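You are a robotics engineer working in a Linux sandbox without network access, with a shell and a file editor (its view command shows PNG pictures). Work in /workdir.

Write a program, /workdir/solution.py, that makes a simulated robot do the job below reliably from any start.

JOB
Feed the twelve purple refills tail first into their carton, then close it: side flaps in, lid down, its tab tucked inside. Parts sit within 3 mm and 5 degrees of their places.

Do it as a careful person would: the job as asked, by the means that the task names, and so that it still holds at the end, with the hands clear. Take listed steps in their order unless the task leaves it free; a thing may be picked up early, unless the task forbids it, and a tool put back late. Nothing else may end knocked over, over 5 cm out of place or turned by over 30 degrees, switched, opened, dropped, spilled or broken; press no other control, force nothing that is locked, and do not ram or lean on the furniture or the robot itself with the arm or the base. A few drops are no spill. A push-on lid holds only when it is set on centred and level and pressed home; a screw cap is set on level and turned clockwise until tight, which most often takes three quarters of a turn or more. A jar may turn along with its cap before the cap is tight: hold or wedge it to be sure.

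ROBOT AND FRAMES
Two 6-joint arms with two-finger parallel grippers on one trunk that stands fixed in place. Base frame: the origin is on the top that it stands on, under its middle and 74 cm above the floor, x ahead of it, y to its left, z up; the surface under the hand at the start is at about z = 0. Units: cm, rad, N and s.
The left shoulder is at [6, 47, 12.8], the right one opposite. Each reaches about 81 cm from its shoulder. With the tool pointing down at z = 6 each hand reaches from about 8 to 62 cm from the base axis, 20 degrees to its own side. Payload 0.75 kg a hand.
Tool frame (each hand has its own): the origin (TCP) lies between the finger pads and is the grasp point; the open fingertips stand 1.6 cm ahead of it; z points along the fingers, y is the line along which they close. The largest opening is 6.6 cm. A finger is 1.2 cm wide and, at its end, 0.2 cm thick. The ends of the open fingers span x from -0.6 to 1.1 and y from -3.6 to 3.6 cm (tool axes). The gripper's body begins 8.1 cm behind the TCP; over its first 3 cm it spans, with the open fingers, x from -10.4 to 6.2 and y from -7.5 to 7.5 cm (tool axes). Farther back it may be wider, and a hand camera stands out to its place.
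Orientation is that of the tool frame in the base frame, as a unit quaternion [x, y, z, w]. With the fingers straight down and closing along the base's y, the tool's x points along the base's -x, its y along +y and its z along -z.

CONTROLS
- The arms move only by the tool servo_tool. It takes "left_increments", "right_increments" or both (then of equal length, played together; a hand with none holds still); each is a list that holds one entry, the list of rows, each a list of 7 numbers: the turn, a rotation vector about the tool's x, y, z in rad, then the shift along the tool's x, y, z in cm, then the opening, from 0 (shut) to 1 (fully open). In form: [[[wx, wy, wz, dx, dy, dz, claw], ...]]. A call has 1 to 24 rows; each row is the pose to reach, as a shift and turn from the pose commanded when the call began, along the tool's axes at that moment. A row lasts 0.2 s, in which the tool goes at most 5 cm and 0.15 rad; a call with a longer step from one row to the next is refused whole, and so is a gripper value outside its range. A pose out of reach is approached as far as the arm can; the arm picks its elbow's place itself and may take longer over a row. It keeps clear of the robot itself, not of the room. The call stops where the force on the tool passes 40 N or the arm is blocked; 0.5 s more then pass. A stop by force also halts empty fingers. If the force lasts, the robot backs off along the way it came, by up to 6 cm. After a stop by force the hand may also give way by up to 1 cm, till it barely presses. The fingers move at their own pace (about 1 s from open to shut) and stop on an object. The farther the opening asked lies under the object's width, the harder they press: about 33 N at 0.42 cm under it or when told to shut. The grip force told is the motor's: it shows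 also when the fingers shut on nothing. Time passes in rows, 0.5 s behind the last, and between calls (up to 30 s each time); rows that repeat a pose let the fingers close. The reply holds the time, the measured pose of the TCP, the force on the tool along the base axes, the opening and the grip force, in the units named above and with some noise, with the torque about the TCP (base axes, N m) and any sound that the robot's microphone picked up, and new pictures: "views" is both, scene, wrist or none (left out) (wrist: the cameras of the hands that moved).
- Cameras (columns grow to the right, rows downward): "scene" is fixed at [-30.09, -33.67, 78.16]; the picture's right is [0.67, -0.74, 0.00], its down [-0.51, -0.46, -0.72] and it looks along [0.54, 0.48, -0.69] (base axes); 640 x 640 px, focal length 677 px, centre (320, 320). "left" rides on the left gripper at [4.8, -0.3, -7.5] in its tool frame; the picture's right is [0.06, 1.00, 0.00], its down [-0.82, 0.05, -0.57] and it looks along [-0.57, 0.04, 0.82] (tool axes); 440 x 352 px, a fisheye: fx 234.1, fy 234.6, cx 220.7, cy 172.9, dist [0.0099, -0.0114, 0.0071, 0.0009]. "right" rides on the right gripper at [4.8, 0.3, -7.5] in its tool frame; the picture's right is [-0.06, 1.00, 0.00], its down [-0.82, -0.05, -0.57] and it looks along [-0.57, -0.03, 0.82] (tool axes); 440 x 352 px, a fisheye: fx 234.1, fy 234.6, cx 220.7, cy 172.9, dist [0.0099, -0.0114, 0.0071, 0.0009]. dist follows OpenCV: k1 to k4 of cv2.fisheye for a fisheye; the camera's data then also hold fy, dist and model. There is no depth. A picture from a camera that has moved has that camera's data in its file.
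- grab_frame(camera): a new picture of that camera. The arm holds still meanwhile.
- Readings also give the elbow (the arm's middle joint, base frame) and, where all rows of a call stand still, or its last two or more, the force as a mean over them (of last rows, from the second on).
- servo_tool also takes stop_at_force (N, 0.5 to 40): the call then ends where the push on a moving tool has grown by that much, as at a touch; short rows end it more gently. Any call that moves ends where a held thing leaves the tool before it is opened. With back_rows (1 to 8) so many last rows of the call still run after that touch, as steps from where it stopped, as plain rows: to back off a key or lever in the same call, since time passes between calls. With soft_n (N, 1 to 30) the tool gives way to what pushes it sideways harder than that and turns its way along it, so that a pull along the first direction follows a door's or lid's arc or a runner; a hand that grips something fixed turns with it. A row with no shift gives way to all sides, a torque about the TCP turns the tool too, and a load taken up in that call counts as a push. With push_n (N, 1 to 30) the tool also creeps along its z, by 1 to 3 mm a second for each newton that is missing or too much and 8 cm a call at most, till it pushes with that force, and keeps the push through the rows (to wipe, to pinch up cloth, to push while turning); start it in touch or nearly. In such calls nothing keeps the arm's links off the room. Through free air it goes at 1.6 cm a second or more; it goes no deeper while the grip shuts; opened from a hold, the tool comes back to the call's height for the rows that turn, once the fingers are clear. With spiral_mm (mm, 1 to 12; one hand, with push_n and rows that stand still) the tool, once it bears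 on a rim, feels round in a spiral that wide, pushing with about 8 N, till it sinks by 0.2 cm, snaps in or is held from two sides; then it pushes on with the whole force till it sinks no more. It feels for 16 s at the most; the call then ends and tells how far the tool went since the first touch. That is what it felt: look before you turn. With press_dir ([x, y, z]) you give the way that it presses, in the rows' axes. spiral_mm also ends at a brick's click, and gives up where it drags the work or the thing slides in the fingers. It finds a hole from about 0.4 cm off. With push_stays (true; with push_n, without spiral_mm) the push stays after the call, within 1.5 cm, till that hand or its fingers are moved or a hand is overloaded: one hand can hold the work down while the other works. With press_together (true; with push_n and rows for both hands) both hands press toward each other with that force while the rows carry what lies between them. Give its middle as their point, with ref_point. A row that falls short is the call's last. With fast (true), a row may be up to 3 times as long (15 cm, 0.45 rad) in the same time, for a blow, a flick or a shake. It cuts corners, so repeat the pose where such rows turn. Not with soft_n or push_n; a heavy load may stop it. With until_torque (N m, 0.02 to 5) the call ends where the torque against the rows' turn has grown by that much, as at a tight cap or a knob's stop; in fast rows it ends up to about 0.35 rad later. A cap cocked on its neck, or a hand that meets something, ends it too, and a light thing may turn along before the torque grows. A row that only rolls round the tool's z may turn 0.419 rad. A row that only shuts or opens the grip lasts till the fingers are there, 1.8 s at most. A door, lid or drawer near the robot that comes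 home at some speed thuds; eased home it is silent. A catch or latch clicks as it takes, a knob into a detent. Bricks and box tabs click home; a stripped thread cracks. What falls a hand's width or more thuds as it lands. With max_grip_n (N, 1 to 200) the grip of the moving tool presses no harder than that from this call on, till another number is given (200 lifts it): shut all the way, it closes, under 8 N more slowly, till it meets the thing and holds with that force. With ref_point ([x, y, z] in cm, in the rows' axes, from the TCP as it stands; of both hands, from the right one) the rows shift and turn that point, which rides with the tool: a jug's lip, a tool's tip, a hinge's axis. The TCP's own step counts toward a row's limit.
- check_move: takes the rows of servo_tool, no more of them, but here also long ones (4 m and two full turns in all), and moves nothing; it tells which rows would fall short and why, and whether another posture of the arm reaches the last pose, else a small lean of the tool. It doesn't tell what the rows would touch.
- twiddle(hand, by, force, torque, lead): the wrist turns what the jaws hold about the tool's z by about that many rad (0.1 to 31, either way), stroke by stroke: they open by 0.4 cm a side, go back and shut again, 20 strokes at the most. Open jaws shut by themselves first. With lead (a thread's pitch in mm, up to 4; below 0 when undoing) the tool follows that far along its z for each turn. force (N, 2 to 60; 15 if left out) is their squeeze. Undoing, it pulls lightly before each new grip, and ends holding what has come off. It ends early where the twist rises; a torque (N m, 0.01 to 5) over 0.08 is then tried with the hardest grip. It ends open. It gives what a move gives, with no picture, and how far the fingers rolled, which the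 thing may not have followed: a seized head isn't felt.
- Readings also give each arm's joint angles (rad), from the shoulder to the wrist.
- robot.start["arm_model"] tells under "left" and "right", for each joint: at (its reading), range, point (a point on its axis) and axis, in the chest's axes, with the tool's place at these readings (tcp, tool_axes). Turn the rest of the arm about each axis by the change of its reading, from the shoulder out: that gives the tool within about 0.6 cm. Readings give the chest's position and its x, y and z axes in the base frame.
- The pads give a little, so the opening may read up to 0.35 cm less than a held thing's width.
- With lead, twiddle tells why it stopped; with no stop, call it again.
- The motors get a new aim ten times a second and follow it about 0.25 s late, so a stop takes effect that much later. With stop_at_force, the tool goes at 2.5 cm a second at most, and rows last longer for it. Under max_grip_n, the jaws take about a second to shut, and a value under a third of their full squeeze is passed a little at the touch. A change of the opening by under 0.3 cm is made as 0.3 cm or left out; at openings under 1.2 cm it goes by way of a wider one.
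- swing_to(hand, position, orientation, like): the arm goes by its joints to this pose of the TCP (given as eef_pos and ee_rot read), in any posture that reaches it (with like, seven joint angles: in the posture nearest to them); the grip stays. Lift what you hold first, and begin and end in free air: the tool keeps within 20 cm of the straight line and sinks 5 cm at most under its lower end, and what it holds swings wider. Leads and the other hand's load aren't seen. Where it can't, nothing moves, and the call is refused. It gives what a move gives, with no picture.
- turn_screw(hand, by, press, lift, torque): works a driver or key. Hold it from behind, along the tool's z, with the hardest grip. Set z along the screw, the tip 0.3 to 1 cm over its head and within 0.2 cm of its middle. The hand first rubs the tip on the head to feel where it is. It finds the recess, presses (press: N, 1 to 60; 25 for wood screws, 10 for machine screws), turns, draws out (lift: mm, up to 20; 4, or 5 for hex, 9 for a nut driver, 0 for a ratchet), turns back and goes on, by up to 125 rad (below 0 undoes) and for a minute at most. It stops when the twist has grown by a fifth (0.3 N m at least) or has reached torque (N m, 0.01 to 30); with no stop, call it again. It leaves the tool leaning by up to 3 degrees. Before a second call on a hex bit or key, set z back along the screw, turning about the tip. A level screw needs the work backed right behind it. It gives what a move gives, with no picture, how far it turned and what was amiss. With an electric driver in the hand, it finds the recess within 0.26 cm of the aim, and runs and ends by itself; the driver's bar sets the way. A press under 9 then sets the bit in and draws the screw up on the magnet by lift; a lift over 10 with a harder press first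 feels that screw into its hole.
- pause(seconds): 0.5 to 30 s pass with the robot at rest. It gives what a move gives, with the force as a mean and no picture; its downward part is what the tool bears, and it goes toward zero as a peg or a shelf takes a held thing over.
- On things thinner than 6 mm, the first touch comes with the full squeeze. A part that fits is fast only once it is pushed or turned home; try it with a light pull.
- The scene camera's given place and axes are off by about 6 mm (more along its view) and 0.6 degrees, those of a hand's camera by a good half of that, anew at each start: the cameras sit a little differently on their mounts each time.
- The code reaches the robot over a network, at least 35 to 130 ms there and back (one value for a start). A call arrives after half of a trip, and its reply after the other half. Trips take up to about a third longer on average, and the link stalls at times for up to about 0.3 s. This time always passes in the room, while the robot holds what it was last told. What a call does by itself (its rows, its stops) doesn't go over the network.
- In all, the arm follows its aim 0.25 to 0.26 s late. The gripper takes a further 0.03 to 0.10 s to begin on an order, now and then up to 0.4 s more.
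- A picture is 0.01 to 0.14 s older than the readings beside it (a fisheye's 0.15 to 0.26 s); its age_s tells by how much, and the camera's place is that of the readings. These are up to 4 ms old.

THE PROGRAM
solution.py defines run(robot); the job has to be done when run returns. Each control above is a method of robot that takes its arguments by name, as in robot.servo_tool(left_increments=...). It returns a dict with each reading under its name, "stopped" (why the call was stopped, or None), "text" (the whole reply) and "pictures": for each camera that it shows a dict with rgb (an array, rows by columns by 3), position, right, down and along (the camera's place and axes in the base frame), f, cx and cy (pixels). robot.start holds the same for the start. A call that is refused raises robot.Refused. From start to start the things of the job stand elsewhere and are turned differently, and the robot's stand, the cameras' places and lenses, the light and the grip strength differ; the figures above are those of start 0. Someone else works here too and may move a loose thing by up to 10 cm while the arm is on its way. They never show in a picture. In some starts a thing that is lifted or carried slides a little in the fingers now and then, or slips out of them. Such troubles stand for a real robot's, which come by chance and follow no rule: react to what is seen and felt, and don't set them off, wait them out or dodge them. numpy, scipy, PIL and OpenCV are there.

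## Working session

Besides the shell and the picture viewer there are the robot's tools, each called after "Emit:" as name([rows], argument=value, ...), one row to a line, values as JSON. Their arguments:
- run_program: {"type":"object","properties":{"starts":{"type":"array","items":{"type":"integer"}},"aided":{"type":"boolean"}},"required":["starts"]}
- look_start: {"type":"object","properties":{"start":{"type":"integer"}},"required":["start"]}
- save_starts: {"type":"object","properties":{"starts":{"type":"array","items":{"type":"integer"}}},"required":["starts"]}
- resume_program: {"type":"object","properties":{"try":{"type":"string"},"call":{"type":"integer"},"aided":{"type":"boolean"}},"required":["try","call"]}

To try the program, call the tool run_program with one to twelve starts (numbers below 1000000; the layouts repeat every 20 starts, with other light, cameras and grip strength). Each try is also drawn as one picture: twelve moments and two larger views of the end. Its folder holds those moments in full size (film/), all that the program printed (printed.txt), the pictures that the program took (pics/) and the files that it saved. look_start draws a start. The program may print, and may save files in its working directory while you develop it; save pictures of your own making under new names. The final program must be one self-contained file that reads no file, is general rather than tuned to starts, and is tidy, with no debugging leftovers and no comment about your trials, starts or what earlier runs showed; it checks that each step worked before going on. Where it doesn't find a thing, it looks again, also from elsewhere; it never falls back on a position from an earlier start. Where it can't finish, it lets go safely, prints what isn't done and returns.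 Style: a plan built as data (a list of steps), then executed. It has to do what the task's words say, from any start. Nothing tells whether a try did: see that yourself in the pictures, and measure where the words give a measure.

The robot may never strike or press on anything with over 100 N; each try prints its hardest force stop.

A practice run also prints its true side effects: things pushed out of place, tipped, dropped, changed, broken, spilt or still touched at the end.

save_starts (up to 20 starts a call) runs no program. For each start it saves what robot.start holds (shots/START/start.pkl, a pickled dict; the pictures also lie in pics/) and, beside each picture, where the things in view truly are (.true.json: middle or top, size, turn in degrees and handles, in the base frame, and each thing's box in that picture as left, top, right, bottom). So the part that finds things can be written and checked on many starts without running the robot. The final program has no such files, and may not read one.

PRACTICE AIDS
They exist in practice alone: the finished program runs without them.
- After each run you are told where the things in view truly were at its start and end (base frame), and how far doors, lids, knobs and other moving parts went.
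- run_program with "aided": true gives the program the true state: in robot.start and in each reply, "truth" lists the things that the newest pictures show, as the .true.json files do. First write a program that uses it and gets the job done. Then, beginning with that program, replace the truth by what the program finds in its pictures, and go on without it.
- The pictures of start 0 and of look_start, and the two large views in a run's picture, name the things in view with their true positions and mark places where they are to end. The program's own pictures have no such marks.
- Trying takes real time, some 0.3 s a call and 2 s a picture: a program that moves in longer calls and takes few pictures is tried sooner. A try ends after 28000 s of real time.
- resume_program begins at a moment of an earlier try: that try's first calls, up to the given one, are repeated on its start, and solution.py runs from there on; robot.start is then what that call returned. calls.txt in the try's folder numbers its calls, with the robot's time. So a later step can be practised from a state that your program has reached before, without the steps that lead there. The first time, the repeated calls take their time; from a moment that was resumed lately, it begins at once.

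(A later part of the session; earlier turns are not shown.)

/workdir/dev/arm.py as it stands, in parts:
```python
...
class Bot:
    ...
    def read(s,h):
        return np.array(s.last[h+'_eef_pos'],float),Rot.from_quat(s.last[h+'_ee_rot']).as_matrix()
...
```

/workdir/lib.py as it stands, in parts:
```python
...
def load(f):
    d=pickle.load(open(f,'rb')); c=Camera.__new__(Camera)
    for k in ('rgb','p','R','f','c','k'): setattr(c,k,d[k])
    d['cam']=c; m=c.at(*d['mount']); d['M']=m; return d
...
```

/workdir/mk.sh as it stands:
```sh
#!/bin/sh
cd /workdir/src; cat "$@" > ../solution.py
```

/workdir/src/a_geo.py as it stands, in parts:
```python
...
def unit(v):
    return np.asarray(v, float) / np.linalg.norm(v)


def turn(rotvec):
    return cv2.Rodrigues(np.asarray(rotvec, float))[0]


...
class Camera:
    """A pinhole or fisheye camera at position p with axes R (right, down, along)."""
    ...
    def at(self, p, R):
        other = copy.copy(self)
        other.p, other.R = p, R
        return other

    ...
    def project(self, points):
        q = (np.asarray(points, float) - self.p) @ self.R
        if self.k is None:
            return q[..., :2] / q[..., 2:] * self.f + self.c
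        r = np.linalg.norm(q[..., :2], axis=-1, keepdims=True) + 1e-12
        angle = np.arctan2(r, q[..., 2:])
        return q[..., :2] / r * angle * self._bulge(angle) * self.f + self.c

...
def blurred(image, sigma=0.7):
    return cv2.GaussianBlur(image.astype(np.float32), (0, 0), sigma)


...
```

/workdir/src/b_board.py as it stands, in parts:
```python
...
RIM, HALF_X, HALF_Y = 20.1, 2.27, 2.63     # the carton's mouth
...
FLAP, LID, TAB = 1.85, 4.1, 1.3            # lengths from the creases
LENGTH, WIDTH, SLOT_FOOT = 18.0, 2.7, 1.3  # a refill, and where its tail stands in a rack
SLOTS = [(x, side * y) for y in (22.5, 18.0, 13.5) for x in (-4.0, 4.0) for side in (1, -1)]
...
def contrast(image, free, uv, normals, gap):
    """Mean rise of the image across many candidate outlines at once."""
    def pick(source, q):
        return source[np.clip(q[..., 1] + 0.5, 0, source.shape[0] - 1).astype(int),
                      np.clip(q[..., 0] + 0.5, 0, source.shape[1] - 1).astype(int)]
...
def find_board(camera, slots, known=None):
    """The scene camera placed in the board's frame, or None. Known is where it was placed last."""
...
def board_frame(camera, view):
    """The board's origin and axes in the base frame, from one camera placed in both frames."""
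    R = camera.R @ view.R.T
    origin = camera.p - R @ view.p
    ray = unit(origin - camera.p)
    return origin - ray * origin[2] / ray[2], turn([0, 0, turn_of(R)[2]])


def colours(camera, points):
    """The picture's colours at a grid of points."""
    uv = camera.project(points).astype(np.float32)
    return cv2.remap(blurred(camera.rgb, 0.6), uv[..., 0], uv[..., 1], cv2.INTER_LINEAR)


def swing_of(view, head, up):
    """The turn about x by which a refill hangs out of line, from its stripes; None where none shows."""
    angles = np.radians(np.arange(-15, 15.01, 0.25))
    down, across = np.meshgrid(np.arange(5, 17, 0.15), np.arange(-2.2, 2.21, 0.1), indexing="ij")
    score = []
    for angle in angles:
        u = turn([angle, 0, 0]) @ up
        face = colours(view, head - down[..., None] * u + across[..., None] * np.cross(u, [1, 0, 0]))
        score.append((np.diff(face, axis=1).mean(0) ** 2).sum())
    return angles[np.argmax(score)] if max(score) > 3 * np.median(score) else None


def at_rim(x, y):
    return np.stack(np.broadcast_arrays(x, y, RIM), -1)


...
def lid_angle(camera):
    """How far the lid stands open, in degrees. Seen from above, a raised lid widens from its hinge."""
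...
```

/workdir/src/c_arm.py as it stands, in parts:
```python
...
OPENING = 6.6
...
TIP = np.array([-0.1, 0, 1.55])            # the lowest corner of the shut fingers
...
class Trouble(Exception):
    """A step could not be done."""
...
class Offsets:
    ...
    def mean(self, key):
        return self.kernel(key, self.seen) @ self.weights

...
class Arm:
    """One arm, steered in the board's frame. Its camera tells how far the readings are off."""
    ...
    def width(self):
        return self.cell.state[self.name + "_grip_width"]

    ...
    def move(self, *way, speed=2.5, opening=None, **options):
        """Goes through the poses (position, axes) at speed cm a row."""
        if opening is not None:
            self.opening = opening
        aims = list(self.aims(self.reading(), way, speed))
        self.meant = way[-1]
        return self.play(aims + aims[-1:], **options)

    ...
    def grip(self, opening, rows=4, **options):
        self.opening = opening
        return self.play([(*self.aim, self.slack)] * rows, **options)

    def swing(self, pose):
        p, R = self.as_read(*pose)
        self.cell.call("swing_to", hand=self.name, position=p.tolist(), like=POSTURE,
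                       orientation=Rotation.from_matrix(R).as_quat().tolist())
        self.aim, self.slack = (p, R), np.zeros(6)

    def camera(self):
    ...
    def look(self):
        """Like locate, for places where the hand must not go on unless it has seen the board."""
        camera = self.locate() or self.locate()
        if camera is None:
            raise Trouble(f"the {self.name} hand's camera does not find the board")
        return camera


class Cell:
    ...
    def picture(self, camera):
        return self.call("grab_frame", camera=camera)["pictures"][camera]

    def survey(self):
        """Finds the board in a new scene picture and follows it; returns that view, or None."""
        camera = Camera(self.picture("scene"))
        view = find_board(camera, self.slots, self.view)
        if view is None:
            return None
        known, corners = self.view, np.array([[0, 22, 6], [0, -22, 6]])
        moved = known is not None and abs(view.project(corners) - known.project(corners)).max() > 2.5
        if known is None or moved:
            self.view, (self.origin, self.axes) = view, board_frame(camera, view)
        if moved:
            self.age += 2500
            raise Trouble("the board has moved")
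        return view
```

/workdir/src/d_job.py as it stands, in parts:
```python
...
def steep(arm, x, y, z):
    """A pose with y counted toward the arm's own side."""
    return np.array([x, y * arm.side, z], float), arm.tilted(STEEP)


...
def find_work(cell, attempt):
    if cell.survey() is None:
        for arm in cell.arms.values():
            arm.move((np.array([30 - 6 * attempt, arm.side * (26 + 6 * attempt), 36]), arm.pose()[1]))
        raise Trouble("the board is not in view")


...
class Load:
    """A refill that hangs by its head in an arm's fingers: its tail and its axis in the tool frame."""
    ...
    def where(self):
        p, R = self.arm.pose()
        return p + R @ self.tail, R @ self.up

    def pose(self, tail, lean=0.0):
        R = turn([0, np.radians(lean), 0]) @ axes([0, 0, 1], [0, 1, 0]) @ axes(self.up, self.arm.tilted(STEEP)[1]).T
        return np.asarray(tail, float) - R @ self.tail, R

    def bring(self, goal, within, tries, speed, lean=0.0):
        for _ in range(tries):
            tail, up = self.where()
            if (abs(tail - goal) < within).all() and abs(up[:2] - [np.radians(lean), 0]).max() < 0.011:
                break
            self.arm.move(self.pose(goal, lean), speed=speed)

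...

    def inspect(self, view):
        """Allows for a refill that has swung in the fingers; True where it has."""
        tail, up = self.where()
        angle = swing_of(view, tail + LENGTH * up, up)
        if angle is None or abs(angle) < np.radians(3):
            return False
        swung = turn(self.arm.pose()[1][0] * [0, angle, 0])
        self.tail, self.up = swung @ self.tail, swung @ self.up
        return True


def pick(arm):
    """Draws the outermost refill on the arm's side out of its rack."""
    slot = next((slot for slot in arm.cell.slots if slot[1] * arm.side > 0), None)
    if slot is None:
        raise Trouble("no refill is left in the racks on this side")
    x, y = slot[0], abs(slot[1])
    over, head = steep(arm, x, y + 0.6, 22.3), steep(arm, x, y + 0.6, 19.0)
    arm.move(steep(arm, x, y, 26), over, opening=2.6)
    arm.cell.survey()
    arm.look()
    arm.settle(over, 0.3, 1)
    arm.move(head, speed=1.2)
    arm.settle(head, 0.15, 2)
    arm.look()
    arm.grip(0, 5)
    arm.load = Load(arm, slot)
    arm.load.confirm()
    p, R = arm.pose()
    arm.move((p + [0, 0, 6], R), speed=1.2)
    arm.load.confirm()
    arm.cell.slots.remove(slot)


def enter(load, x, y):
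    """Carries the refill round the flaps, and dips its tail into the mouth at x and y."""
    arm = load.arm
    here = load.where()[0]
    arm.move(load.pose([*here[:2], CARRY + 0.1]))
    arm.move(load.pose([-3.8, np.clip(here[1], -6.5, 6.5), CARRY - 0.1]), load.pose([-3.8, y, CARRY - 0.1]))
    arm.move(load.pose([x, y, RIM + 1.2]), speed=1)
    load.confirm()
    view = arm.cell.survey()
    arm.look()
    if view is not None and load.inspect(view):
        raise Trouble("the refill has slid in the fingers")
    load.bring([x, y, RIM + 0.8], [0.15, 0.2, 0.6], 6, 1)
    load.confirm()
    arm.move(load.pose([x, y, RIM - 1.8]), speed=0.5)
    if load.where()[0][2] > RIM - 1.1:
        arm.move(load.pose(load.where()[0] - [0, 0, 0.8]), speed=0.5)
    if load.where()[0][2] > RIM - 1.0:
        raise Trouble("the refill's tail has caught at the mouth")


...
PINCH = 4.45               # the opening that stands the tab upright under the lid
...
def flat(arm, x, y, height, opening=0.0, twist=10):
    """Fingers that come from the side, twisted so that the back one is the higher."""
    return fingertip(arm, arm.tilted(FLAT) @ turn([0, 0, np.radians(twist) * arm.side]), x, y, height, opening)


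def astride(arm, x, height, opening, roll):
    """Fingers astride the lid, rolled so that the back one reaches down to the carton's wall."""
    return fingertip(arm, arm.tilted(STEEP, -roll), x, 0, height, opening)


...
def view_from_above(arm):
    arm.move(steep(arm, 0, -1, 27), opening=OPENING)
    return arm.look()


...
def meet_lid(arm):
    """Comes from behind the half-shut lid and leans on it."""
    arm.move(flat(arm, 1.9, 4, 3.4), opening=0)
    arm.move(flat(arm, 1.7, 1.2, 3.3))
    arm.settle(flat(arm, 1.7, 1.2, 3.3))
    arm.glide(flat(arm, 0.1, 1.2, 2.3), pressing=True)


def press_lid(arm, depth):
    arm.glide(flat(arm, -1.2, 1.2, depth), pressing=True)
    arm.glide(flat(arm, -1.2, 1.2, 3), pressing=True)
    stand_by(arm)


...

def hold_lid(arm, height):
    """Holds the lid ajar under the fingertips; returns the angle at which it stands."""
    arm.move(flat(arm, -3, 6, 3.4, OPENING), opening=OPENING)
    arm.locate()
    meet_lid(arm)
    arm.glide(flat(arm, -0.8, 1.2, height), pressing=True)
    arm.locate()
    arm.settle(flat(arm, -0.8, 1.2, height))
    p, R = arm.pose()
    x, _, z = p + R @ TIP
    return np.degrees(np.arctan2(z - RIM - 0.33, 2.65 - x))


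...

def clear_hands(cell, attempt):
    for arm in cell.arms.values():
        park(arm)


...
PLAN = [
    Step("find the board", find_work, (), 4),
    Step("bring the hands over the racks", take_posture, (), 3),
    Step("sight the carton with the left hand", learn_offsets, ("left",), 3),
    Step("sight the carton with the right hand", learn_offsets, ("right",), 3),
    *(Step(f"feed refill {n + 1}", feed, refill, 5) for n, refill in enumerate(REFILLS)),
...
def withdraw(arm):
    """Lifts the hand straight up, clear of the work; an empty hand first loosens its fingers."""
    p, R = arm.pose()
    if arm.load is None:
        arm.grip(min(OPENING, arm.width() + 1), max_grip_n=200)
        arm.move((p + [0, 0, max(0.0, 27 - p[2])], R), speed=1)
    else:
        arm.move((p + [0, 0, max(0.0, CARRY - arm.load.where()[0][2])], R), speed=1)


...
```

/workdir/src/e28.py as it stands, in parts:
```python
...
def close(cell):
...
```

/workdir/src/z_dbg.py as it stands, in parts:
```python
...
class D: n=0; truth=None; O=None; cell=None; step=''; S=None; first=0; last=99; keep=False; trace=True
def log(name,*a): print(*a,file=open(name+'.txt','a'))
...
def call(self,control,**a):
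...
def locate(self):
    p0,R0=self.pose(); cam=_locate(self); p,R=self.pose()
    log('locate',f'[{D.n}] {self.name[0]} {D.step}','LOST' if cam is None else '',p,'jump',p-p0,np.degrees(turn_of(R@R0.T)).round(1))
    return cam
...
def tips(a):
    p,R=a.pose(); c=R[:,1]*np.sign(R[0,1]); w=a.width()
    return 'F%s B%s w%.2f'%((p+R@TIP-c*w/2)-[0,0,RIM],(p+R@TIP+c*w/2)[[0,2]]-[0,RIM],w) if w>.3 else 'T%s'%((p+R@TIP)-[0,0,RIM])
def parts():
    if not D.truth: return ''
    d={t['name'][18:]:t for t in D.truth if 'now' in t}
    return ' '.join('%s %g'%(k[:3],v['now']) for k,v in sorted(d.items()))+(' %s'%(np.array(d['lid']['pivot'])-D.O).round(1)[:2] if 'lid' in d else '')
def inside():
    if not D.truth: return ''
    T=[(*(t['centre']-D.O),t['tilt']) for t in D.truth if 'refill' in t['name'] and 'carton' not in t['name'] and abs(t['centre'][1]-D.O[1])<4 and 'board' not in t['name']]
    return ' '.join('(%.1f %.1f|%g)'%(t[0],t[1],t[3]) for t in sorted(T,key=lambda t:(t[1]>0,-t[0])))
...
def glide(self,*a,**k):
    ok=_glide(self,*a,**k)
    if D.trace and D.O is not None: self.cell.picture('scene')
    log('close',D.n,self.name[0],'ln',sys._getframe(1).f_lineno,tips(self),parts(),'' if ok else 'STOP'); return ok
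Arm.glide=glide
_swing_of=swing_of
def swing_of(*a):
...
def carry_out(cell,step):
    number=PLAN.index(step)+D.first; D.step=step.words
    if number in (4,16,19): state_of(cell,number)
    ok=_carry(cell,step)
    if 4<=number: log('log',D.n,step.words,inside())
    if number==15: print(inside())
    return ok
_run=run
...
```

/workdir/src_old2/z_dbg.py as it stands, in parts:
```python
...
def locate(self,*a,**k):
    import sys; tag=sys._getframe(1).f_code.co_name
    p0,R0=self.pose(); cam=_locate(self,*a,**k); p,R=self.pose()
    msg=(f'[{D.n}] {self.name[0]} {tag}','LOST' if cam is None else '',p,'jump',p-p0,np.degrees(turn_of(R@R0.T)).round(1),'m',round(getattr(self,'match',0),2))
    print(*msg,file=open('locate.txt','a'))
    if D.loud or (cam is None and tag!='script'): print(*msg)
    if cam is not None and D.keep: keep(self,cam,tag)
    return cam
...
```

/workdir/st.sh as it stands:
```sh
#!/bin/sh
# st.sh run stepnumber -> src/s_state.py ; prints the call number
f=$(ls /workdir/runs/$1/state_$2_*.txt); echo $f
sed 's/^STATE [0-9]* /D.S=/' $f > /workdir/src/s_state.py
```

View /workdir/v/a.png

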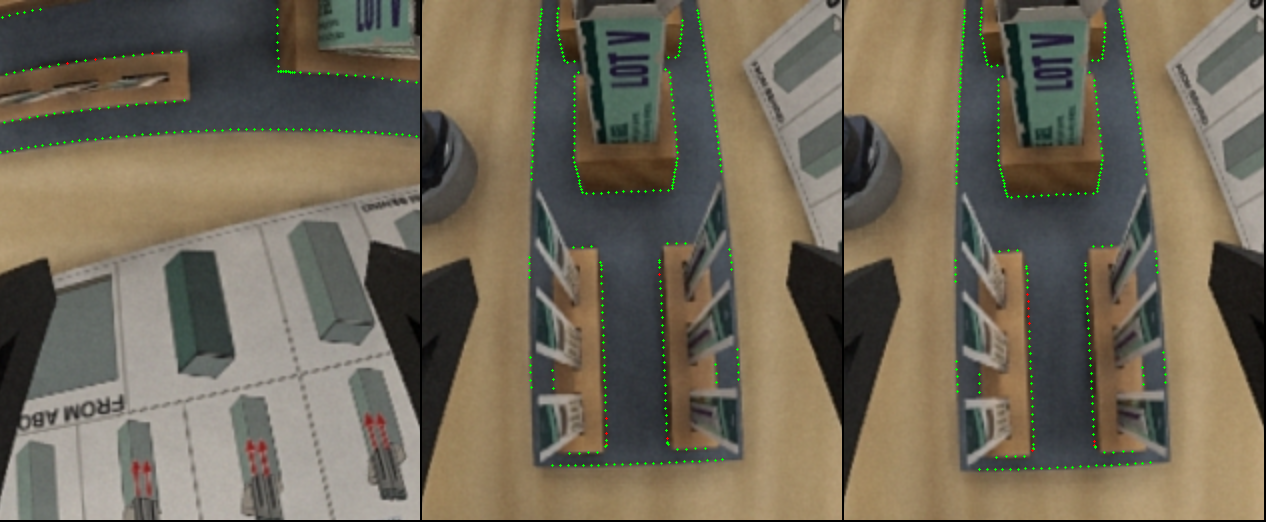

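```bash
cd /workdir/src; python3 - <<'E'
s=open('d_job.py').read()
old=s[s.index("def hold_lid"):s.index("def clear_hands")]
new='''def lid_under(arm):
    """The angle, in rad, of a lid that leans against the arm's fingertips."""
    p, R = arm.pose()
    x, _, z = p + R @ TIP
    return np.arctan2(z - RIM - 0.33, 2.65 - x)


def hold_lid(arm, height):
    """Holds the lid ajar under the fingertips."""
    arm.move(flat(arm, -3, 6, 3.4, OPENING), opening=OPENING)
    arm.locate()
    meet_lid(arm)
    arm.glide(flat(arm, -0.8, 1.2, height), pressing=True)
    arm.locate()
    arm.settle(flat(arm, -0.8, 1.2, height))


def pinch_tab(arm, holder, overlap):
    """Squeezes gently from the tab's edge to the back wall, while the holder lets the crease rise.

    The front finger reaches down past a straight tab's edge by overlap, so that its pad takes it.
    """
    above = astride(arm, -3.65, 3.8, OPENING, 15)
    arm.move((above[0] + [0, 4 * arm.side, 0.6], above[1]))
    arm.locate()
    arm.move(above)
    arm.locate()
    arm.settle(above)
    lid = lid_under(holder)
    height = np.clip(LID * np.sin(lid) + TAB * np.sin(lid - 0.21) - overlap, 0.5, 1.3)
    beside = astride(arm, -3.55, height, OPENING, 15)
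    arm.move(beside, speed=0.8)
    arm.locate()
    arm.settle(beside)
    arm.glide(astride(arm, -2.85, height - 0.15, 5.4, 15), 5.4, pressing=True, max_grip_n=5)
    arm.glide(astride(arm, -2.3, 0.6, PINCH, 13), PINCH, pressing=True)
    for _ in range(3):
        if arm.width() > PINCH + 0.3 and lid_under(holder) < np.radians(25):
            p, R = holder.pose()
            holder.move((p + [0, 0, 0.3], R), speed=0.3)
            arm.grip(PINCH)
    if arm.width() > PINCH + 0.3:
        raise Trouble("the tab does not fold")
    arm.glide(astride(arm, -2.1, 0.6, PINCH, 11), PINCH, pressing=True, max_grip_n=1.5)


def tuck_tab(cell, attempt):
    """The right hand holds the lid ajar, the left pinches the tab under, and the right presses both home."""
    left, right = cell.arms.values()
    height, overlap = (1.4, 0.5) if attempt % 3 == 0 else (1.6, 0.9)     # a tab that was bent before hangs lower
    left.move(steep(left, 0, 12, 28), opening=OPENING)
    cell.survey()
    hold_lid(right, height)
    pinch_tab(left, right, overlap)
    if lid_under(right) > np.radians(32):
        raise Trouble("the lid stands too high to be pressed")
    right.glide(flat(right, -1.0, 1.2, 0.3), pressing=True)
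    if lid_under(right) > np.radians(16):
        raise Trouble("the lid does not go down")
    left.glide(astride(left, -2.5, 1.5, 5.4, 12), 5.4, pressing=True)
    left.move(steep(left, 0, 4, 26), opening=OPENING, max_grip_n=200)
    press_lid(right, -0.3)
    cell.call("pause", seconds=2)
    if lid_angle(view_from_above(left)) > 5:
        raise Trouble("the lid springs open, so its tab is not inside")


'''
s=s.replace(old,new)
s=s.replace('''        arm.grip(min(OPENING, arm.width() + 1), max_grip_n=200)
        arm.move((p + [0, 0, max(0.0, 27 - p[2])], R), speed=1)
''','''        arm.grip(min(OPENING, arm.width() + 1), max_grip_n=200)
        lifted = p + [0, 0, max(0.0, 27 - p[2])]
        arm.move((lifted, R), (lifted + [0, 5 * arm.side * (abs(p[1]) < 10), 0], R), speed=1)
''')
s=s.replace('''        for arm in cell.arms.values():
            if arm.name in step.arguments or not step.arguments:''','''        for arm in reversed(cell.arms.values()):
            if arm.name in step.arguments or not step.arguments:''')
open('d_job.py','w').write(s)
s=open('c_arm.py').read()
s=s.replace('''        self.aim, self.slack = (p, R), np.zeros(6)
''','''        self.cell.call("pause", seconds=1)
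        self.aim, self.slack = (p, R), np.zeros(6)
''')
open('c_arm.py','w').write(s)
s=open('z_dbg.py').read()
s=s.replace('''_swing_of=swing_of''','''_settle=Arm.settle
def settle(self,*a,**k):
    _settle(self,*a,**k)
    if 'tuck' in D.step and sys._getframe(1).f_code.co_name in('hold_lid','pinch_tab') and self.pose()[0][2]<23.5:
        if D.trace and D.O is not None: self.cell.picture('scene')
        log('close',D.n,self.name[0],'settled',tips(self),parts(),'est %.1f'%np.degrees(lid_under(self.cell.arms['right'])))
Arm.settle=settle
_swing_of=swing_of''').replace("'ln',sys._getframe(1).f_lineno","sys._getframe(1).f_code.co_name")
open('z_dbg.py','w').write(s)
E
cat > e29.py <<'E'
def confirm(self):
    a=self.arm; w=[a.width()]
    if sys._getframe(1).f_code.co_name=='pick':
        for n in (12,5,200): a.grip(0,4,max_grip_n=n); w.append(a.width())
    print(w,end=' ')
Load.confirm=confirm
_r=run
def run(robot):
    del PLAN[8:]; _r(robot); a=D.cell.arms['left']
    for n in (200,12,5,5,200): a.grip(0,5,max_grip_n=n); print('empty',n,a.width(),D.cell.state['left_gripper_force'],end='; ')
E
cd ..; ./st.sh 041_start633 4; ./mk.sh a_geo.py b_board.py c_arm.py d_job.py z_dbg.py s_state.py e29.py
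cat > cl.sh <<'E'
#!/bin/sh
for d in "$@"; do echo == $d; sed -n '9,$p' $d/close.txt | sed 's/ lef [-0-9.]*//; s/ rig [-0-9.]*//; s/False False//; s/  */ /g; s/_tab//; s/^[0-9]* //' | grep -v 'meet_lid\|press_lid\|hold_lid'; done
E
chmod +x cl.sh
```

```text
/workdir/runs/041_start633/state_4_24.txt
```

Emit:
resume_program(try="041_start633", call=24, aided=true)

```text
start 633: the program ran to its end; ended at 241 s after 166 calls; force stops 0; side effects: none; picture: runs/042_start633/film.png
truly, at the start (base frame, cm): purple ink refill middle [14.8, 9.0, 10.3], turned -180.0 degrees; purple ink refill middle [22.8, 9.0, 10.3], turned -180.0 degrees; purple ink refill middle [14.8, 13.5, 10.3], turned -180.0 degrees; purple ink refill middle [22.8, 13.5, 10.3], turned -180.0 degrees; purple ink refill middle [14.8, 18.0, 10.3], turned -180.0 degrees; purple ink refill middle [22.8, 18.0, 10.3], turned -180.0 degrees; purple ink refill middle [14.8, -18.0, 10.3], turned -180.0 degrees; purple ink refill middle [22.8, -18.0, 10.3], turned -180.0 degrees; purple ink refill middle [14.8, -22.5, 10.3], turned -180.0 degrees; purple ink refill middle [22.8, -22.5, 10.3], turned -180.0 degrees; purple ink refill middle [14.8, -27.0, 10.3], turned -180.0 degrees; purple ink refill middle [22.8, -27.0, 10.3], turned -180.0 degrees; purple ink carton right flap middle [19.0, -7.7, 21.0], turned to 118.0 degrees (shut 0.0, open 140.0); purple ink carton tuck tab middle [23.4, -4.5, 24.1], turned to 12.0 degrees (shut 100.0, open 0.0); purple ink carton lid middle [22.1, -4.5, 21.7], turned to 122.0 degrees (shut 0.0, open 150.0); purple ink carton left flap middle [19.0, -1.4, 21.1], turned to 112.0 degrees (shut 0.0, open 140.0)
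truly, at the end (base frame, cm): purple ink refill middle [14.8, 9.0, 10.3], turned -180.0 degrees; purple ink refill middle [22.8, 9.0, 10.3], turned -180.0 degrees; purple ink refill middle [14.8, 13.5, 10.3], turned -180.0 degrees; purple ink refill middle [22.8, 13.5, 10.3], turned -180.0 degrees; purple ink refill middle [20.6, -5.7, 10.5], turned 177.0 degrees; purple ink refill middle [19.5, -5.6, 10.5], turned -180.0 degrees; purple ink refill middle [14.8, -18.0, 10.3], turned -180.0 degrees; purple ink refill middle [22.8, -18.0, 10.3], turned -180.0 degrees; purple ink refill middle [14.8, -22.5, 10.3], turned -180.0 degrees; purple ink refill middle [22.8, -22.5, 10.3], turned -180.0 degrees; purple ink refill middle [20.5, -3.2, 10.5], turned 178.0 degrees; purple ink refill middle [19.9, -3.3, 10.5], turned -179.0 degrees; purple ink carton left flap middle [18.9, -1.4, 21.1], turned to 112.0 degrees (shut 0.0, open 140.0); purple ink carton tuck tab middle [23.4, -4.4, 24.2], turned to 12.0 degrees (shut 100.0, open 0.0); purple ink carton lid middle [22.0, -4.4, 21.7], turned to 121.2 degrees (shut 0.0, open 150.0); purple ink carton right flap middle [19.0, -7.6, 21.0], turned to 118.0 degrees (shut 0.0, open 140.0)
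truly, parts that move: purple ink carton right flap turns from 0 (shut) to 140 (open) degrees: 118 at the start, 118 to 118 on the way, 118 at the end; purple ink carton tuck tab turns from 100 (shut) to 0 (open) degrees: 12 at the start, 12 to 12 on the way, 12 at the end; purple ink carton lid turns from 0 (shut) to 150 (open) degrees: 122 at the start, 121.2 to 122 on the way, 121.2 at the end; purple ink carton left flap turns from 0 (shut) to 140 (open) degrees: 112 at the start, 112 to 112 on the way, 112 at the end
[0.04, 0.04, 0.04, 0.0] [0.0, 0.0, 0.0, 0.0] [0.0] [0.0] [0.04, 0.04, 0.04, 0.04] [0.04, 0.04, 0.04, 0.04] [0.04] [0.04] [0.07, 0.07, 0.07, 0.07] [0.07, 0.07, 0.07, 0.07] [0.07] [0.07] [0.0, 0.0, 0.0, 0.0] [0.0, 0.0, 0.0, 0.0] [0.0] [0.0] Done: twelve refills are in the carton, and it is closed.
lef 112 lid 121.2 rig 118 tuc 12 [2.1 0. ]
empty 200 0.0 25.4; empty 12 0.0 24.8; empty 5 0.0 25.5; empty 5 0.0 25.2; empty 200 0.0 24.9;
```

```bash
cd /workdir; cat > t34.py <<'E'
exec(open('/workdir/lib.py').read())
def sw(view, head, up):
    angles = np.radians(np.arange(-15, 15.01, 0.25))
    down, across = np.meshgrid(np.arange(5, 17, 0.15), np.arange(-2.2, 2.21, 0.1), indexing="ij")
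    image=np.log(blurred(view.rgb,.6)+8); score = []; pur=[]
    for angle in angles:
        u = turn([angle, 0, 0]) @ up
        uv=view.project(head - down[..., None] * u + across[..., None] * np.cross(u, [1, 0, 0])).astype(np.float32)
        face = cv2.remap(image,uv[...,0],uv[...,1],cv2.INTER_LINEAR)
        score.append(np.abs(np.median(np.diff(face, axis=1),0)).mean(1).sum())
    i=np.argmax(score); return np.degrees(angles[i]),score[i],score[i]/np.median(score)
for s in (2,4,6,9,12,15):
  v0=None; P=[];N=[]
  for i in range(12):
    d=pickle.load(open(f'runs/039_start{s}/held_{i:02d}_over.pkl','rb')); e=pickle.load(open(f'runs/039_start{s}/held_{i:02d}_lift.pkl','rb'))
    if v0 is None: v0=find_board(Camera(d['pic']),SLOTS[1:])
    P.append(sw(Camera(d['pic']).at(v0.p,v0.R),d['h'],unit(d['h']-d['f']))); N.append(sw(Camera(e['pic']).at(v0.p,v0.R),d['h'],unit(d['h']-d['f'])))
  P,N=np.array(P),np.array(N); print(s,'pos angle',P[:,0].min(),P[:,0].max(),'score',P[:,1].min().round(1),P[:,1].max().round(1),'ratio',P[:,2].min().round(1),'| neg',np.sort(N[:,1])[-4:],np.sort(N[:,2])[-3:])
E
python3 t34.py
```

```text
2 pos angle 0.25 1.75 score 3.5 3.8 ratio 4.6 | neg [0.12 0.14 0.14 0.55] [1.45 1.57 4.14]
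4 pos angle -1.25 0.25 score 3.4 3.9 ratio 3.9 | neg [0.08 0.08 0.08 0.09] [1.29 1.32 1.35]
6 pos angle -2.0 1.5000000000000002 score 3.0 3.2 ratio 3.6 | neg [0.06 0.07 0.07 0.07] [1.29 1.34 1.39]
9 pos angle -0.5 1.75 score 3.1 3.5 ratio 3.3 | neg [0.06 0.06 0.06 0.07] [1.48 1.54 1.57]
12 pos angle -1.0 0.5 score 3.2 3.5 ratio 4.5 | neg [0.21 0.21 0.22 0.23] [3.48 3.75 3.79]
15 pos angle -0.7500000000000001 0.7500000000000001 score 3.8 4.1 ratio 3.7 | neg [0.05 0.05 0.06 0.46] [ 2.2   2.3  18.22]
```

```bash
cd /workdir/src; python3 - <<'E'
s=open('b_board.py').read()
old=s[s.index("def swing_of"):s.index("def at_rim")]
new='''def swing_of(view, head, up):
    """The turn about x by which a refill hangs out of line, from its stripes; None where none shows."""
    angles = np.radians(np.arange(-15, 15.01, 0.25))
    down, across = np.meshgrid(np.arange(5, 17, 0.15), np.arange(-2.2, 2.21, 0.1), indexing="ij")
    stripes = []
    for angle in angles:
        u = turn([angle, 0, 0]) @ up
        face = np.log(colours(view, head - down[..., None] * u + across[..., None] * np.cross(u, [1, 0, 0])) + 8)
        stripes.append(abs(np.median(np.diff(face, axis=1), axis=0)).sum() / 3)
    return angles[np.argmax(stripes)] if max(stripes) > 1.4 else None


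'''
open('b_board.py','w').write(s.replace(old,new))
s=open('c_arm.py').read()
old=s[s.index("    def survey"):]
new='''    def survey(self):
        """A new scene picture placed in the board's frame, which follows the board where that has moved."""
        camera, known = Camera(self.picture("scene")), self.view
        view = find_board(camera, self.slots, known)
        if view is None:
            return known and camera.at(known.p, known.R)
        ends = np.array([[0, 22, 6], [0, -22, 6]])
        moved = known is not None and abs(view.project(ends) - known.project(ends)).max() > 2.5
        if known is None or moved:
            self.view, (self.origin, self.axes) = view, board_frame(camera, view)
        if moved:
            self.age += 2500
            raise Trouble("the board has moved")
        return view
'''
open('c_arm.py','w').write(s.replace(old,new))
s=open('d_job.py').read()
old=s[s.index("    def confirm"):s.index("def pick(")]
new='''    def inspect(self, view):
        """Checks in a scene picture that the refill is there and hangs as it was taken."""
        tail, up = self.where()
        angle = swing_of(view, tail + LENGTH * up, up)
        if angle is None and self.arm.width() < 0.03:
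            self.arm.cell.slots.insert(0, self.slot)
            self.arm.load = None
            raise Trouble("the fingers hold no refill")
        if angle is not None and abs(angle) > np.radians(3.5):
            swung = turn(self.arm.pose()[1][0] * [0, angle, 0])
            self.tail, self.up = swung @ self.tail, swung @ self.up
            raise Trouble("the refill has swung in the fingers")


'''
s=s.replace(old,new)
s=s.replace('''    arm.load.confirm()
    p, R = arm.pose()
    arm.move((p + [0, 0, 6], R), speed=1.2)
    arm.load.confirm()
    arm.cell.slots.remove(slot)
''','''    arm.cell.slots.remove(slot)
    p, R = arm.pose()
    arm.move((p + [0, 0, 6], R), speed=1.2)
''')
s=s.replace('''    load.confirm()
    view = arm.cell.survey()
    arm.look()
    if view is not None and load.inspect(view):
        raise Trouble("the refill has slid in the fingers")
    load.bring([x, y, RIM + 0.8], [0.15, 0.2, 0.6], 6, 1)
    load.confirm()
''','''    view = arm.cell.survey()
    arm.look()
    load.inspect(view)
    load.bring([x, y, RIM + 0.8], [0.15, 0.2, 0.6], 6, 1)
''')
open('d_job.py','w').write(s)
s=open('z_dbg.py').read()
s=s.replace("""'F%s B%s w%.2f'%((p+R@TIP-c*w/2)-[0,0,RIM],(p+R@TIP+c*w/2)[[0,2]]-[0,RIM],w)""","""'F%s B%s w%.2f %.0fN'%((p+R@TIP-c*w/2)[[0,2]]-[0,RIM],(p+R@TIP+c*w/2)[[0,2]]-[0,RIM],w,a.cell.state[a.name+'_gripper_force'])""")
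s=s.replace("    if number==15: print(inside())\n","")
open('z_dbg.py','w').write(s)
E
cd ..; ./mk.sh a_geo.py b_board.py c_arm.py d_job.py z_dbg.py; python3 -c "import solution"; grep -n confirm solution.py
```

```text
(no output)
```

Emit:
run_program(starts=[100,123,367,633,896,510], aided=true)

```text
start 100: the program ran to its end; ended at 615 s after 495 calls; force stops 0; side effects: none; picture: runs/043_start100/film.png
truly, at the start (base frame, cm): purple ink refill middle [14.8, 14.0, 10.3], turned 180.0 degrees; purple ink refill middle [22.8, 14.0, 10.3], turned 180.0 degrees; purple ink refill middle [14.8, 18.5, 10.3], turned 180.0 degrees; purple ink refill middle [22.8, 18.5, 10.3], turned 180.0 degrees; purple ink refill middle [14.8, 23.0, 10.3], turned 180.0 degrees; purple ink refill middle [22.8, 23.0, 10.3], turned 180.0 degrees; purple ink refill middle [14.8, -13.0, 10.3], turned 180.0 degrees; purple ink refill middle [22.8, -13.0, 10.3], turned 180.0 degrees; purple ink refill middle [14.8, -17.5, 10.3], turned 180.0 degrees; purple ink refill middle [22.8, -17.5, 10.3], turned 180.0 degrees; purple ink refill middle [14.8, -22.0, 10.3], turned 180.0 degrees; purple ink refill middle [22.8, -22.0, 10.3], turned 180.0 degrees; purple ink carton tuck tab middle [23.4, 0.5, 24.1], turned to 12.0 degrees (shut 100.0, open 0.0); purple ink carton left flap middle [19.0, 3.6, 21.1], turned to 112.0 degrees (shut 0.0, open 140.0); purple ink carton lid middle [22.0, 0.5, 21.7], turned to 122.0 degrees (shut 0.0, open 150.0); purple ink carton right flap middle [19.0, -2.7, 21.0], turned to 118.0 degrees (shut 0.0, open 140.0)
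truly, at the end (base frame, cm): purple ink carton right flap middle [18.9, -1.1, 20.2], turned to 1.4 degrees (shut 0.0, open 140.0); purple ink carton lid middle [18.9, 0.6, 20.3], turned to 0.0 degrees (shut 0.0, open 150.0); purple ink carton tuck tab middle [16.6, 0.6, 19.7], turned to 83.0 degrees (shut 100.0, open 0.0); purple ink refill carton middle [18.8, 0.6, 10.7], turned -90.0 degrees; refill packing board middle [18.8, 0.5, 3.5], turned -90.0 degrees; refill carton leaflet middle [47.6, -5.3, 13.3], turned -104.0 degrees; practice cloth middle [31.0, -53.8, 1.5], its own corners [[22.3, -47.1, 2.0], [20.2, -60.6, 0.2], [38.8, -59.4, 1.2], [40.8, -49.1, 0.1]], 31% lying open
truly, parts that move: purple ink carton tuck tab turns from 100 (shut) to 0 (open) degrees: 12 at the start, 12 to 100 on the way, 83 at the end; purple ink carton left flap turns from 0 (shut) to 140 (open) degrees: 112 at the start, 1.4 to 112.1 on the way, 4.3 at the end; purple ink carton lid turns from 0 (shut) to 150 (open) degrees: 122 at the start, -0 to 123 on the way, 0 at the end; purple ink carton right flap turns from 0 (shut) to 140 (open) degrees: 118 at the start, 1.3 to 118.1 on the way, 1.4 at the end
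Done: twelve refills are in the carton, and it is closed.
lid 0 rig 1.4 tuc 83 [2.  0.1]

start 123: the program ran to its end; ended at 615 s after 505 calls; force stops 0; side effects: none; picture: runs/043_start123/film.png
truly, at the start (base frame, cm): purple ink refill middle [14.8, 14.0, 10.3], turned 180.0 degrees; purple ink refill middle [22.8, 14.0, 10.3], turned 180.0 degrees; purple ink refill middle [14.8, 18.5, 10.3], turned 180.0 degrees; purple ink refill middle [22.8, 18.5, 10.3], turned 180.0 degrees; purple ink refill middle [14.8, 23.0, 10.3], turned 180.0 degrees; purple ink refill middle [22.8, 23.0, 10.3], turned 180.0 degrees; purple ink refill middle [14.8, -13.0, 10.3], turned 180.0 degrees; purple ink refill middle [22.8, -13.0, 10.3], turned 180.0 degrees; purple ink refill middle [14.8, -17.5, 10.3], turned 180.0 degrees; purple ink refill middle [22.8, -17.5, 10.3], turned 180.0 degrees; purple ink refill middle [14.8, -22.0, 10.3], turned 180.0 degrees; purple ink refill middle [22.8, -22.0, 10.3], turned 180.0 degrees; purple ink carton tuck tab middle [23.4, 0.5, 24.1], turned to 12.0 degrees (shut 100.0, open 0.0); purple ink carton right flap middle [19.0, -2.7, 21.0], turned to 118.0 degrees (shut 0.0, open 140.0); purple ink carton lid middle [22.0, 0.5, 21.7], turned to 122.0 degrees (shut 0.0, open 150.0); purple ink carton left flap middle [19.0, 3.6, 21.1], turned to 112.0 degrees (shut 0.0, open 140.0)
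truly, at the end (base frame, cm): purple ink carton right flap middle [18.9, -1.1, 20.2], turned to 1.4 degrees (shut 0.0, open 140.0); purple ink carton lid middle [18.9, 0.6, 20.3], turned to 0.0 degrees (shut 0.0, open 150.0); purple ink carton tuck tab middle [16.6, 0.6, 19.7], turned to 83.0 degrees (shut 100.0, open 0.0); purple ink refill carton middle [18.8, 0.6, 10.7], turned -90.0 degrees; refill packing board middle [18.8, 0.5, 3.5], turned -90.0 degrees; refill carton leaflet middle [45.6, -6.7, 13.3], turned -87.0 degrees; practice cloth middle [31.0, -53.8, 1.5], its own corners [[22.3, -47.1, 2.0], [20.2, -60.6, 0.2], [38.8, -59.4, 1.2], [40.8, -49.1, 0.1]], 31% lying open
truly, parts that move: purple ink carton tuck tab turns from 100 (shut) to 0 (open) degrees: 12 at the start, 9.9 to 98.7 on the way, 83 at the end; purple ink carton right flap turns from 0 (shut) to 140 (open) degrees: 118 at the start, 1.4 to 118.1 on the way, 1.4 at the end; purple ink carton lid turns from 0 (shut) to 150 (open) degrees: 122 at the start, -0 to 123.4 on the way, 0 at the end; purple ink carton left flap turns from 0 (shut) to 140 (open) degrees: 112 at the start, 1.4 to 112.1 on the way, 3.5 at the end
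Done: twelve refills are in the carton, and it is closed.
lid 0 tuc 83 [2.  0.1]

start 367: the program ran to its end; ended at 759 s after 613 calls; force stops 0; side effects: none; picture: runs/043_start367/film.png
truly, at the start (base frame, cm): purple ink refill middle [14.8, 9.0, 10.3], turned 180.0 degrees; purple ink refill middle [22.8, 9.0, 10.3], turned 180.0 degrees; purple ink refill middle [14.8, 13.5, 10.3], turned 180.0 degrees; purple ink refill middle [22.8, 13.5, 10.3], turned 180.0 degrees; purple ink refill middle [14.8, 18.0, 10.3], turned 180.0 degrees; purple ink refill middle [22.8, 18.0, 10.3], turned 180.0 degrees; purple ink refill middle [14.8, -18.0, 10.3], turned 180.0 degrees; purple ink refill middle [22.8, -18.0, 10.3], turned 180.0 degrees; purple ink refill middle [14.8, -22.5, 10.3], turned 180.0 degrees; purple ink refill middle [22.8, -22.5, 10.3], turned 180.0 degrees; purple ink refill middle [14.8, -27.0, 10.3], turned 180.0 degrees; purple ink refill middle [22.8, -27.0, 10.3], turned 180.0 degrees; purple ink carton tuck tab middle [23.4, -4.5, 24.1], turned to 12.0 degrees (shut 100.0, open 0.0); purple ink carton right flap middle [19.0, -7.7, 21.0], turned to 118.0 degrees (shut 0.0, open 140.0); purple ink carton lid middle [22.0, -4.5, 21.7], turned to 122.0 degrees (shut 0.0, open 150.0); purple ink carton left flap middle [19.0, -1.4, 21.1], turned to 112.0 degrees (shut 0.0, open 140.0)
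truly, at the end (base frame, cm): purple ink carton right flap middle [19.0, -6.1, 20.2], turned to 1.4 degrees (shut 0.0, open 140.0); purple ink carton lid middle [18.9, -4.4, 20.3], turned to 0.0 degrees (shut 0.0, open 150.0); purple ink carton tuck tab middle [16.7, -4.4, 19.7], turned to 83.0 degrees (shut 100.0, open 0.0); purple ink refill carton middle [18.8, -4.4, 10.7], turned -90.0 degrees; refill packing board middle [18.8, -4.5, 3.5], turned -90.0 degrees; refill carton leaflet middle [46.9, -1.4, 13.3], turned -94.0 degrees; practice cloth middle [31.0, -58.8, 1.5], its own corners [[22.3, -52.1, 2.0], [20.2, -65.6, 0.2], [38.8, -64.4, 1.2], [40.8, -54.1, 0.1]], 31% lying open
truly, parts that move: purple ink carton tuck tab turns from 100 (shut) to 0 (open) degrees: 12 at the start, 12 to 100.1 on the way, 83 at the end; purple ink carton right flap turns from 0 (shut) to 140 (open) degrees: 118 at the start, 1.4 to 118.1 on the way, 1.4 at the end; purple ink carton lid turns from 0 (shut) to 150 (open) degrees: 122 at the start, -0 to 122.3 on the way, 0 at the end; purple ink carton left flap turns from 0 (shut) to 140 (open) degrees: 112 at the start, 2 to 112.1 on the way, 3.6 at the end
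feed refill 11: the refill's tail has caught at the mouth
tuck in the tab: the tab does not fold
tuck in the tab: the lid does not go down
Done: twelve refills are in the carton, and it is closed.
lid 0 rig 1.4 tuc 83 [2.1 0.1]

start 633: the program ran to its end; ended at 453 s after 355 calls; force stops 0; side effects: none; picture: runs/043_start633/film.png
truly, at the start (base frame, cm): purple ink refill middle [14.8, 9.0, 10.3], turned -180.0 degrees; purple ink refill middle [22.8, 9.0, 10.3], turned -180.0 degrees; purple ink refill middle [14.8, 13.5, 10.3], turned -180.0 degrees; purple ink refill middle [22.8, 13.5, 10.3], turned -180.0 degrees; purple ink refill middle [14.8, 18.0, 10.3], turned -180.0 degrees; purple ink refill middle [22.8, 18.0, 10.3], turned -180.0 degrees; purple ink refill middle [14.8, -18.0, 10.3], turned -180.0 degrees; purple ink refill middle [22.8, -18.0, 10.3], turned -180.0 degrees; purple ink refill middle [14.8, -22.5, 10.3], turned -180.0 degrees; purple ink refill middle [22.8, -22.5, 10.3], turned -180.0 degrees; purple ink refill middle [14.8, -27.0, 10.3], turned -180.0 degrees; purple ink refill middle [22.8, -27.0, 10.3], turned -180.0 degrees; purple ink carton right flap middle [19.0, -7.7, 21.0], turned to 118.0 degrees (shut 0.0, open 140.0); purple ink carton tuck tab middle [23.4, -4.5, 24.1], turned to 12.0 degrees (shut 100.0, open 0.0); purple ink carton lid middle [22.1, -4.5, 21.7], turned to 122.0 degrees (shut 0.0, open 150.0); purple ink carton left flap middle [19.0, -1.4, 21.1], turned to 112.0 degrees (shut 0.0, open 140.0)
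truly, at the end (base frame, cm): purple ink refill middle [14.8, 9.0, 10.3], turned -52.0 degrees; purple ink refill middle [23.1, 9.1, 10.3], turned -180.0 degrees; purple ink refill middle [19.2, -5.4, 10.5], turned 170.0 degrees; purple ink refill middle [22.5, 13.7, 6.1], turned -111.0 degrees; purple ink refill middle [20.6, -5.6, 10.5], turned 175.0 degrees; purple ink refill middle [19.7, -5.7, 10.5], turned 179.0 degrees; purple ink refill middle [14.8, -18.0, 10.3], turned -27.0 degrees; purple ink refill middle [22.8, -18.0, 10.3], turned -27.0 degrees; purple ink refill middle [18.6, -3.3, 10.5], turned -179.0 degrees; purple ink refill middle [20.0, -3.3, 10.5], turned -179.0 degrees; purple ink carton tuck tab middle [23.4, -4.5, 24.2], turned to 12.0 degrees (shut 100.0, open 0.0); purple ink carton left flap middle [19.0, -1.4, 21.1], turned to 112.0 degrees (shut 0.0, open 140.0); purple ink carton lid middle [22.1, -4.5, 21.7], turned to 120.8 degrees (shut 0.0, open 150.0); purple ink carton right flap middle [18.9, -7.6, 21.0], turned to 118.0 degrees (shut 0.0, open 140.0); purple ink refill carton middle [18.8, -4.4, 10.7], turned -91.0 degrees; refill packing board middle [18.8, -4.5, 3.5], turned -90.0 degrees
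truly, parts that move: purple ink carton right flap turns from 0 (shut) to 140 (open) degrees: 118 at the start, 118 to 118 on the way, 118 at the end; purple ink carton tuck tab turns from 100 (shut) to 0 (open) degrees: 12 at the start, 12 to 12 on the way, 12 at the end; purple ink carton lid turns from 0 (shut) to 150 (open) degrees: 122 at the start, 120.8 to 122 on the way, 120.8 at the end; purple ink carton left flap turns from 0 (shut) to 140 (open) degrees: 112 at the start, 112 to 112 on the way, 112 at the end
feed refill 5: the fingers hold no refill
[280] STOP feed refill 8 stopped in row 3 (left hand): the held thing left the tool; the comman
feed refill 8: the fingers hold no refill
feed refill 8: the fingers hold no refill
feed refill 8: the fingers hold no refill
feed refill 8: the fingers hold no refill
feed refill 8: the fingers hold no refill
Not done: feed refill 8; feed refill 9; feed refill 10; feed refill 11; feed refill 12; fold in the right flap; fold in the left flap; bring the lid down; tuck in the tab; clear the hands
lef 112 lid 120.8 rig 118 tuc 12 [2.1 0. ]

start 896: the program ran to its end; ended at 776 s after 644 calls; force stops 0; side effects: none; picture: runs/043_start896/film.png
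truly, at the start (base frame, cm): purple ink refill middle [14.8, 19.0, 10.3], turned 180.0 degrees; purple ink refill middle [22.8, 19.0, 10.3], turned 180.0 degrees; purple ink refill middle [14.8, 23.5, 10.3], turned 180.0 degrees; purple ink refill middle [22.8, 23.5, 10.3], turned 180.0 degrees; purple ink refill middle [14.8, 28.0, 10.3], turned 180.0 degrees; purple ink refill middle [22.8, 28.0, 10.3], turned 180.0 degrees; purple ink refill middle [14.8, -8.0, 10.3], turned 180.0 degrees; purple ink refill middle [22.8, -8.0, 10.3], turned 180.0 degrees; purple ink refill middle [14.8, -12.5, 10.3], turned 180.0 degrees; purple ink refill middle [22.8, -12.5, 10.3], turned 180.0 degrees; purple ink refill middle [14.8, -17.0, 10.3], turned 180.0 degrees; purple ink refill middle [22.8, -17.0, 10.3], turned 180.0 degrees; purple ink carton tuck tab middle [23.4, 5.5, 24.1], turned to 12.0 degrees (shut 100.0, open 0.0); purple ink carton left flap middle [19.0, 8.6, 21.1], turned to 112.0 degrees (shut 0.0, open 140.0); purple ink carton lid middle [22.0, 5.5, 21.7], turned to 122.0 degrees (shut 0.0, open 150.0); purple ink carton right flap middle [19.0, 2.3, 21.0], turned to 118.0 degrees (shut 0.0, open 140.0)
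truly, at the end (base frame, cm): purple ink carton right flap middle [18.9, 3.9, 20.2], turned to 1.4 degrees (shut 0.0, open 140.0); purple ink carton lid middle [18.8, 5.6, 20.3], turned to 0.0 degrees (shut 0.0, open 150.0); purple ink carton tuck tab middle [16.6, 5.6, 19.7], turned to 83.0 degrees (shut 100.0, open 0.0); purple ink refill carton middle [18.7, 5.6, 10.7], turned -90.0 degrees; refill packing board middle [18.8, 5.5, 3.5], turned -90.0 degrees; refill carton leaflet middle [44.9, 9.9, 13.3], turned -89.0 degrees; practice cloth middle [31.0, -48.8, 1.5], its own corners [[22.3, -42.1, 2.0], [20.2, -55.6, 0.2], [38.8, -54.4, 1.2], [40.8, -44.1, 0.1]], 31% lying open
truly, parts that move: purple ink carton tuck tab turns from 100 (shut) to 0 (open) degrees: 12 at the start, 0 to 100.1 on the way, 83 at the end; purple ink carton left flap turns from 0 (shut) to 140 (open) degrees: 112 at the start, 1.5 to 112.1 on the way, 4.2 at the end; purple ink carton lid turns from 0 (shut) to 150 (open) degrees: 122 at the start, -0 to 122.9 on the way, 0 at the end; purple ink carton right flap turns from 0 (shut) to 140 (open) degrees: 118 at the start, 1.4 to 118.1 on the way, 1.4 at the end
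tuck in the tab: the lid does not go down
tuck in the tab: the lid does not go down
tuck in the tab: the lid does not go down
Done: twelve refills are in the carton, and it is closed.
lid 0 rig 1.4 tuc 83 [2.  0.1]

start 510: the program ran to its end; ended at 715 s after 593 calls; force stops 0; side effects: none; picture: runs/043_start510/film.png
truly, at the start (base frame, cm): purple ink refill middle [14.8, 14.0, 10.3], turned -180.0 degrees; purple ink refill middle [22.8, 14.0, 10.3], turned -180.0 degrees; purple ink refill middle [14.8, 18.5, 10.3], turned -180.0 degrees; purple ink refill middle [22.8, 18.5, 10.3], turned -180.0 degrees; purple ink refill middle [14.8, 23.0, 10.3], turned -180.0 degrees; purple ink refill middle [22.8, 23.0, 10.3], turned -180.0 degrees; purple ink refill middle [14.8, -13.0, 10.3], turned -180.0 degrees; purple ink refill middle [22.8, -13.0, 10.3], turned -180.0 degrees; purple ink refill middle [14.8, -17.5, 10.3], turned -180.0 degrees; purple ink refill middle [22.8, -17.5, 10.3], turned -180.0 degrees; purple ink refill middle [14.8, -22.0, 10.3], turned -180.0 degrees; purple ink refill middle [22.8, -22.0, 10.3], turned -180.0 degrees; purple ink carton tuck tab middle [23.4, 0.5, 24.1], turned to 12.0 degrees (shut 100.0, open 0.0); purple ink carton right flap middle [19.0, -2.7, 21.0], turned to 118.0 degrees (shut 0.0, open 140.0); purple ink carton lid middle [22.0, 0.5, 21.7], turned to 122.0 degrees (shut 0.0, open 150.0); purple ink carton left flap middle [18.9, 3.6, 21.1], turned to 112.0 degrees (shut 0.0, open 140.0)
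truly, at the end (base frame, cm): purple ink carton right flap middle [18.9, -1.1, 20.2], turned to 1.4 degrees (shut 0.0, open 140.0); purple ink carton lid middle [18.9, 0.6, 20.3], turned to 0.0 degrees (shut 0.0, open 150.0); purple ink carton tuck tab middle [16.6, 0.6, 19.7], turned to 83.0 degrees (shut 100.0, open 0.0); purple ink refill carton middle [18.8, 0.6, 10.7], turned -90.0 degrees; refill packing board middle [18.8, 0.5, 3.5], turned -90.0 degrees; refill carton leaflet middle [44.9, -7.2, 13.3], turned -77.0 degrees; practice cloth middle [31.0, -53.8, 1.5], its own corners [[22.3, -47.1, 2.0], [20.3, -60.6, 0.2], [38.8, -59.4, 1.2], [40.8, -49.1, 0.1]], 31% lying open
truly, parts that move: purple ink carton tuck tab turns from 100 (shut) to 0 (open) degrees: 12 at the start, 12 to 100.1 on the way, 83 at the end; purple ink carton right flap turns from 0 (shut) to 140 (open) degrees: 118 at the start, 1.4 to 118.1 on the way, 1.4 at the end; purple ink carton lid turns from 0 (shut) to 150 (open) degrees: 122 at the start, -0 to 123 on the way, 0 at the end; purple ink carton left flap turns from 0 (shut) to 140 (open) degrees: 112 at the start, 1.4 to 112.1 on the way, 1.4 at the end
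tuck in the tab: the lid does not go down
tuck in the tab: the lid does not go down
Done: twelve refills are in the carton, and it is closed.
lid 0 rig 1.4 tuc 83 [2.  0.1]
```

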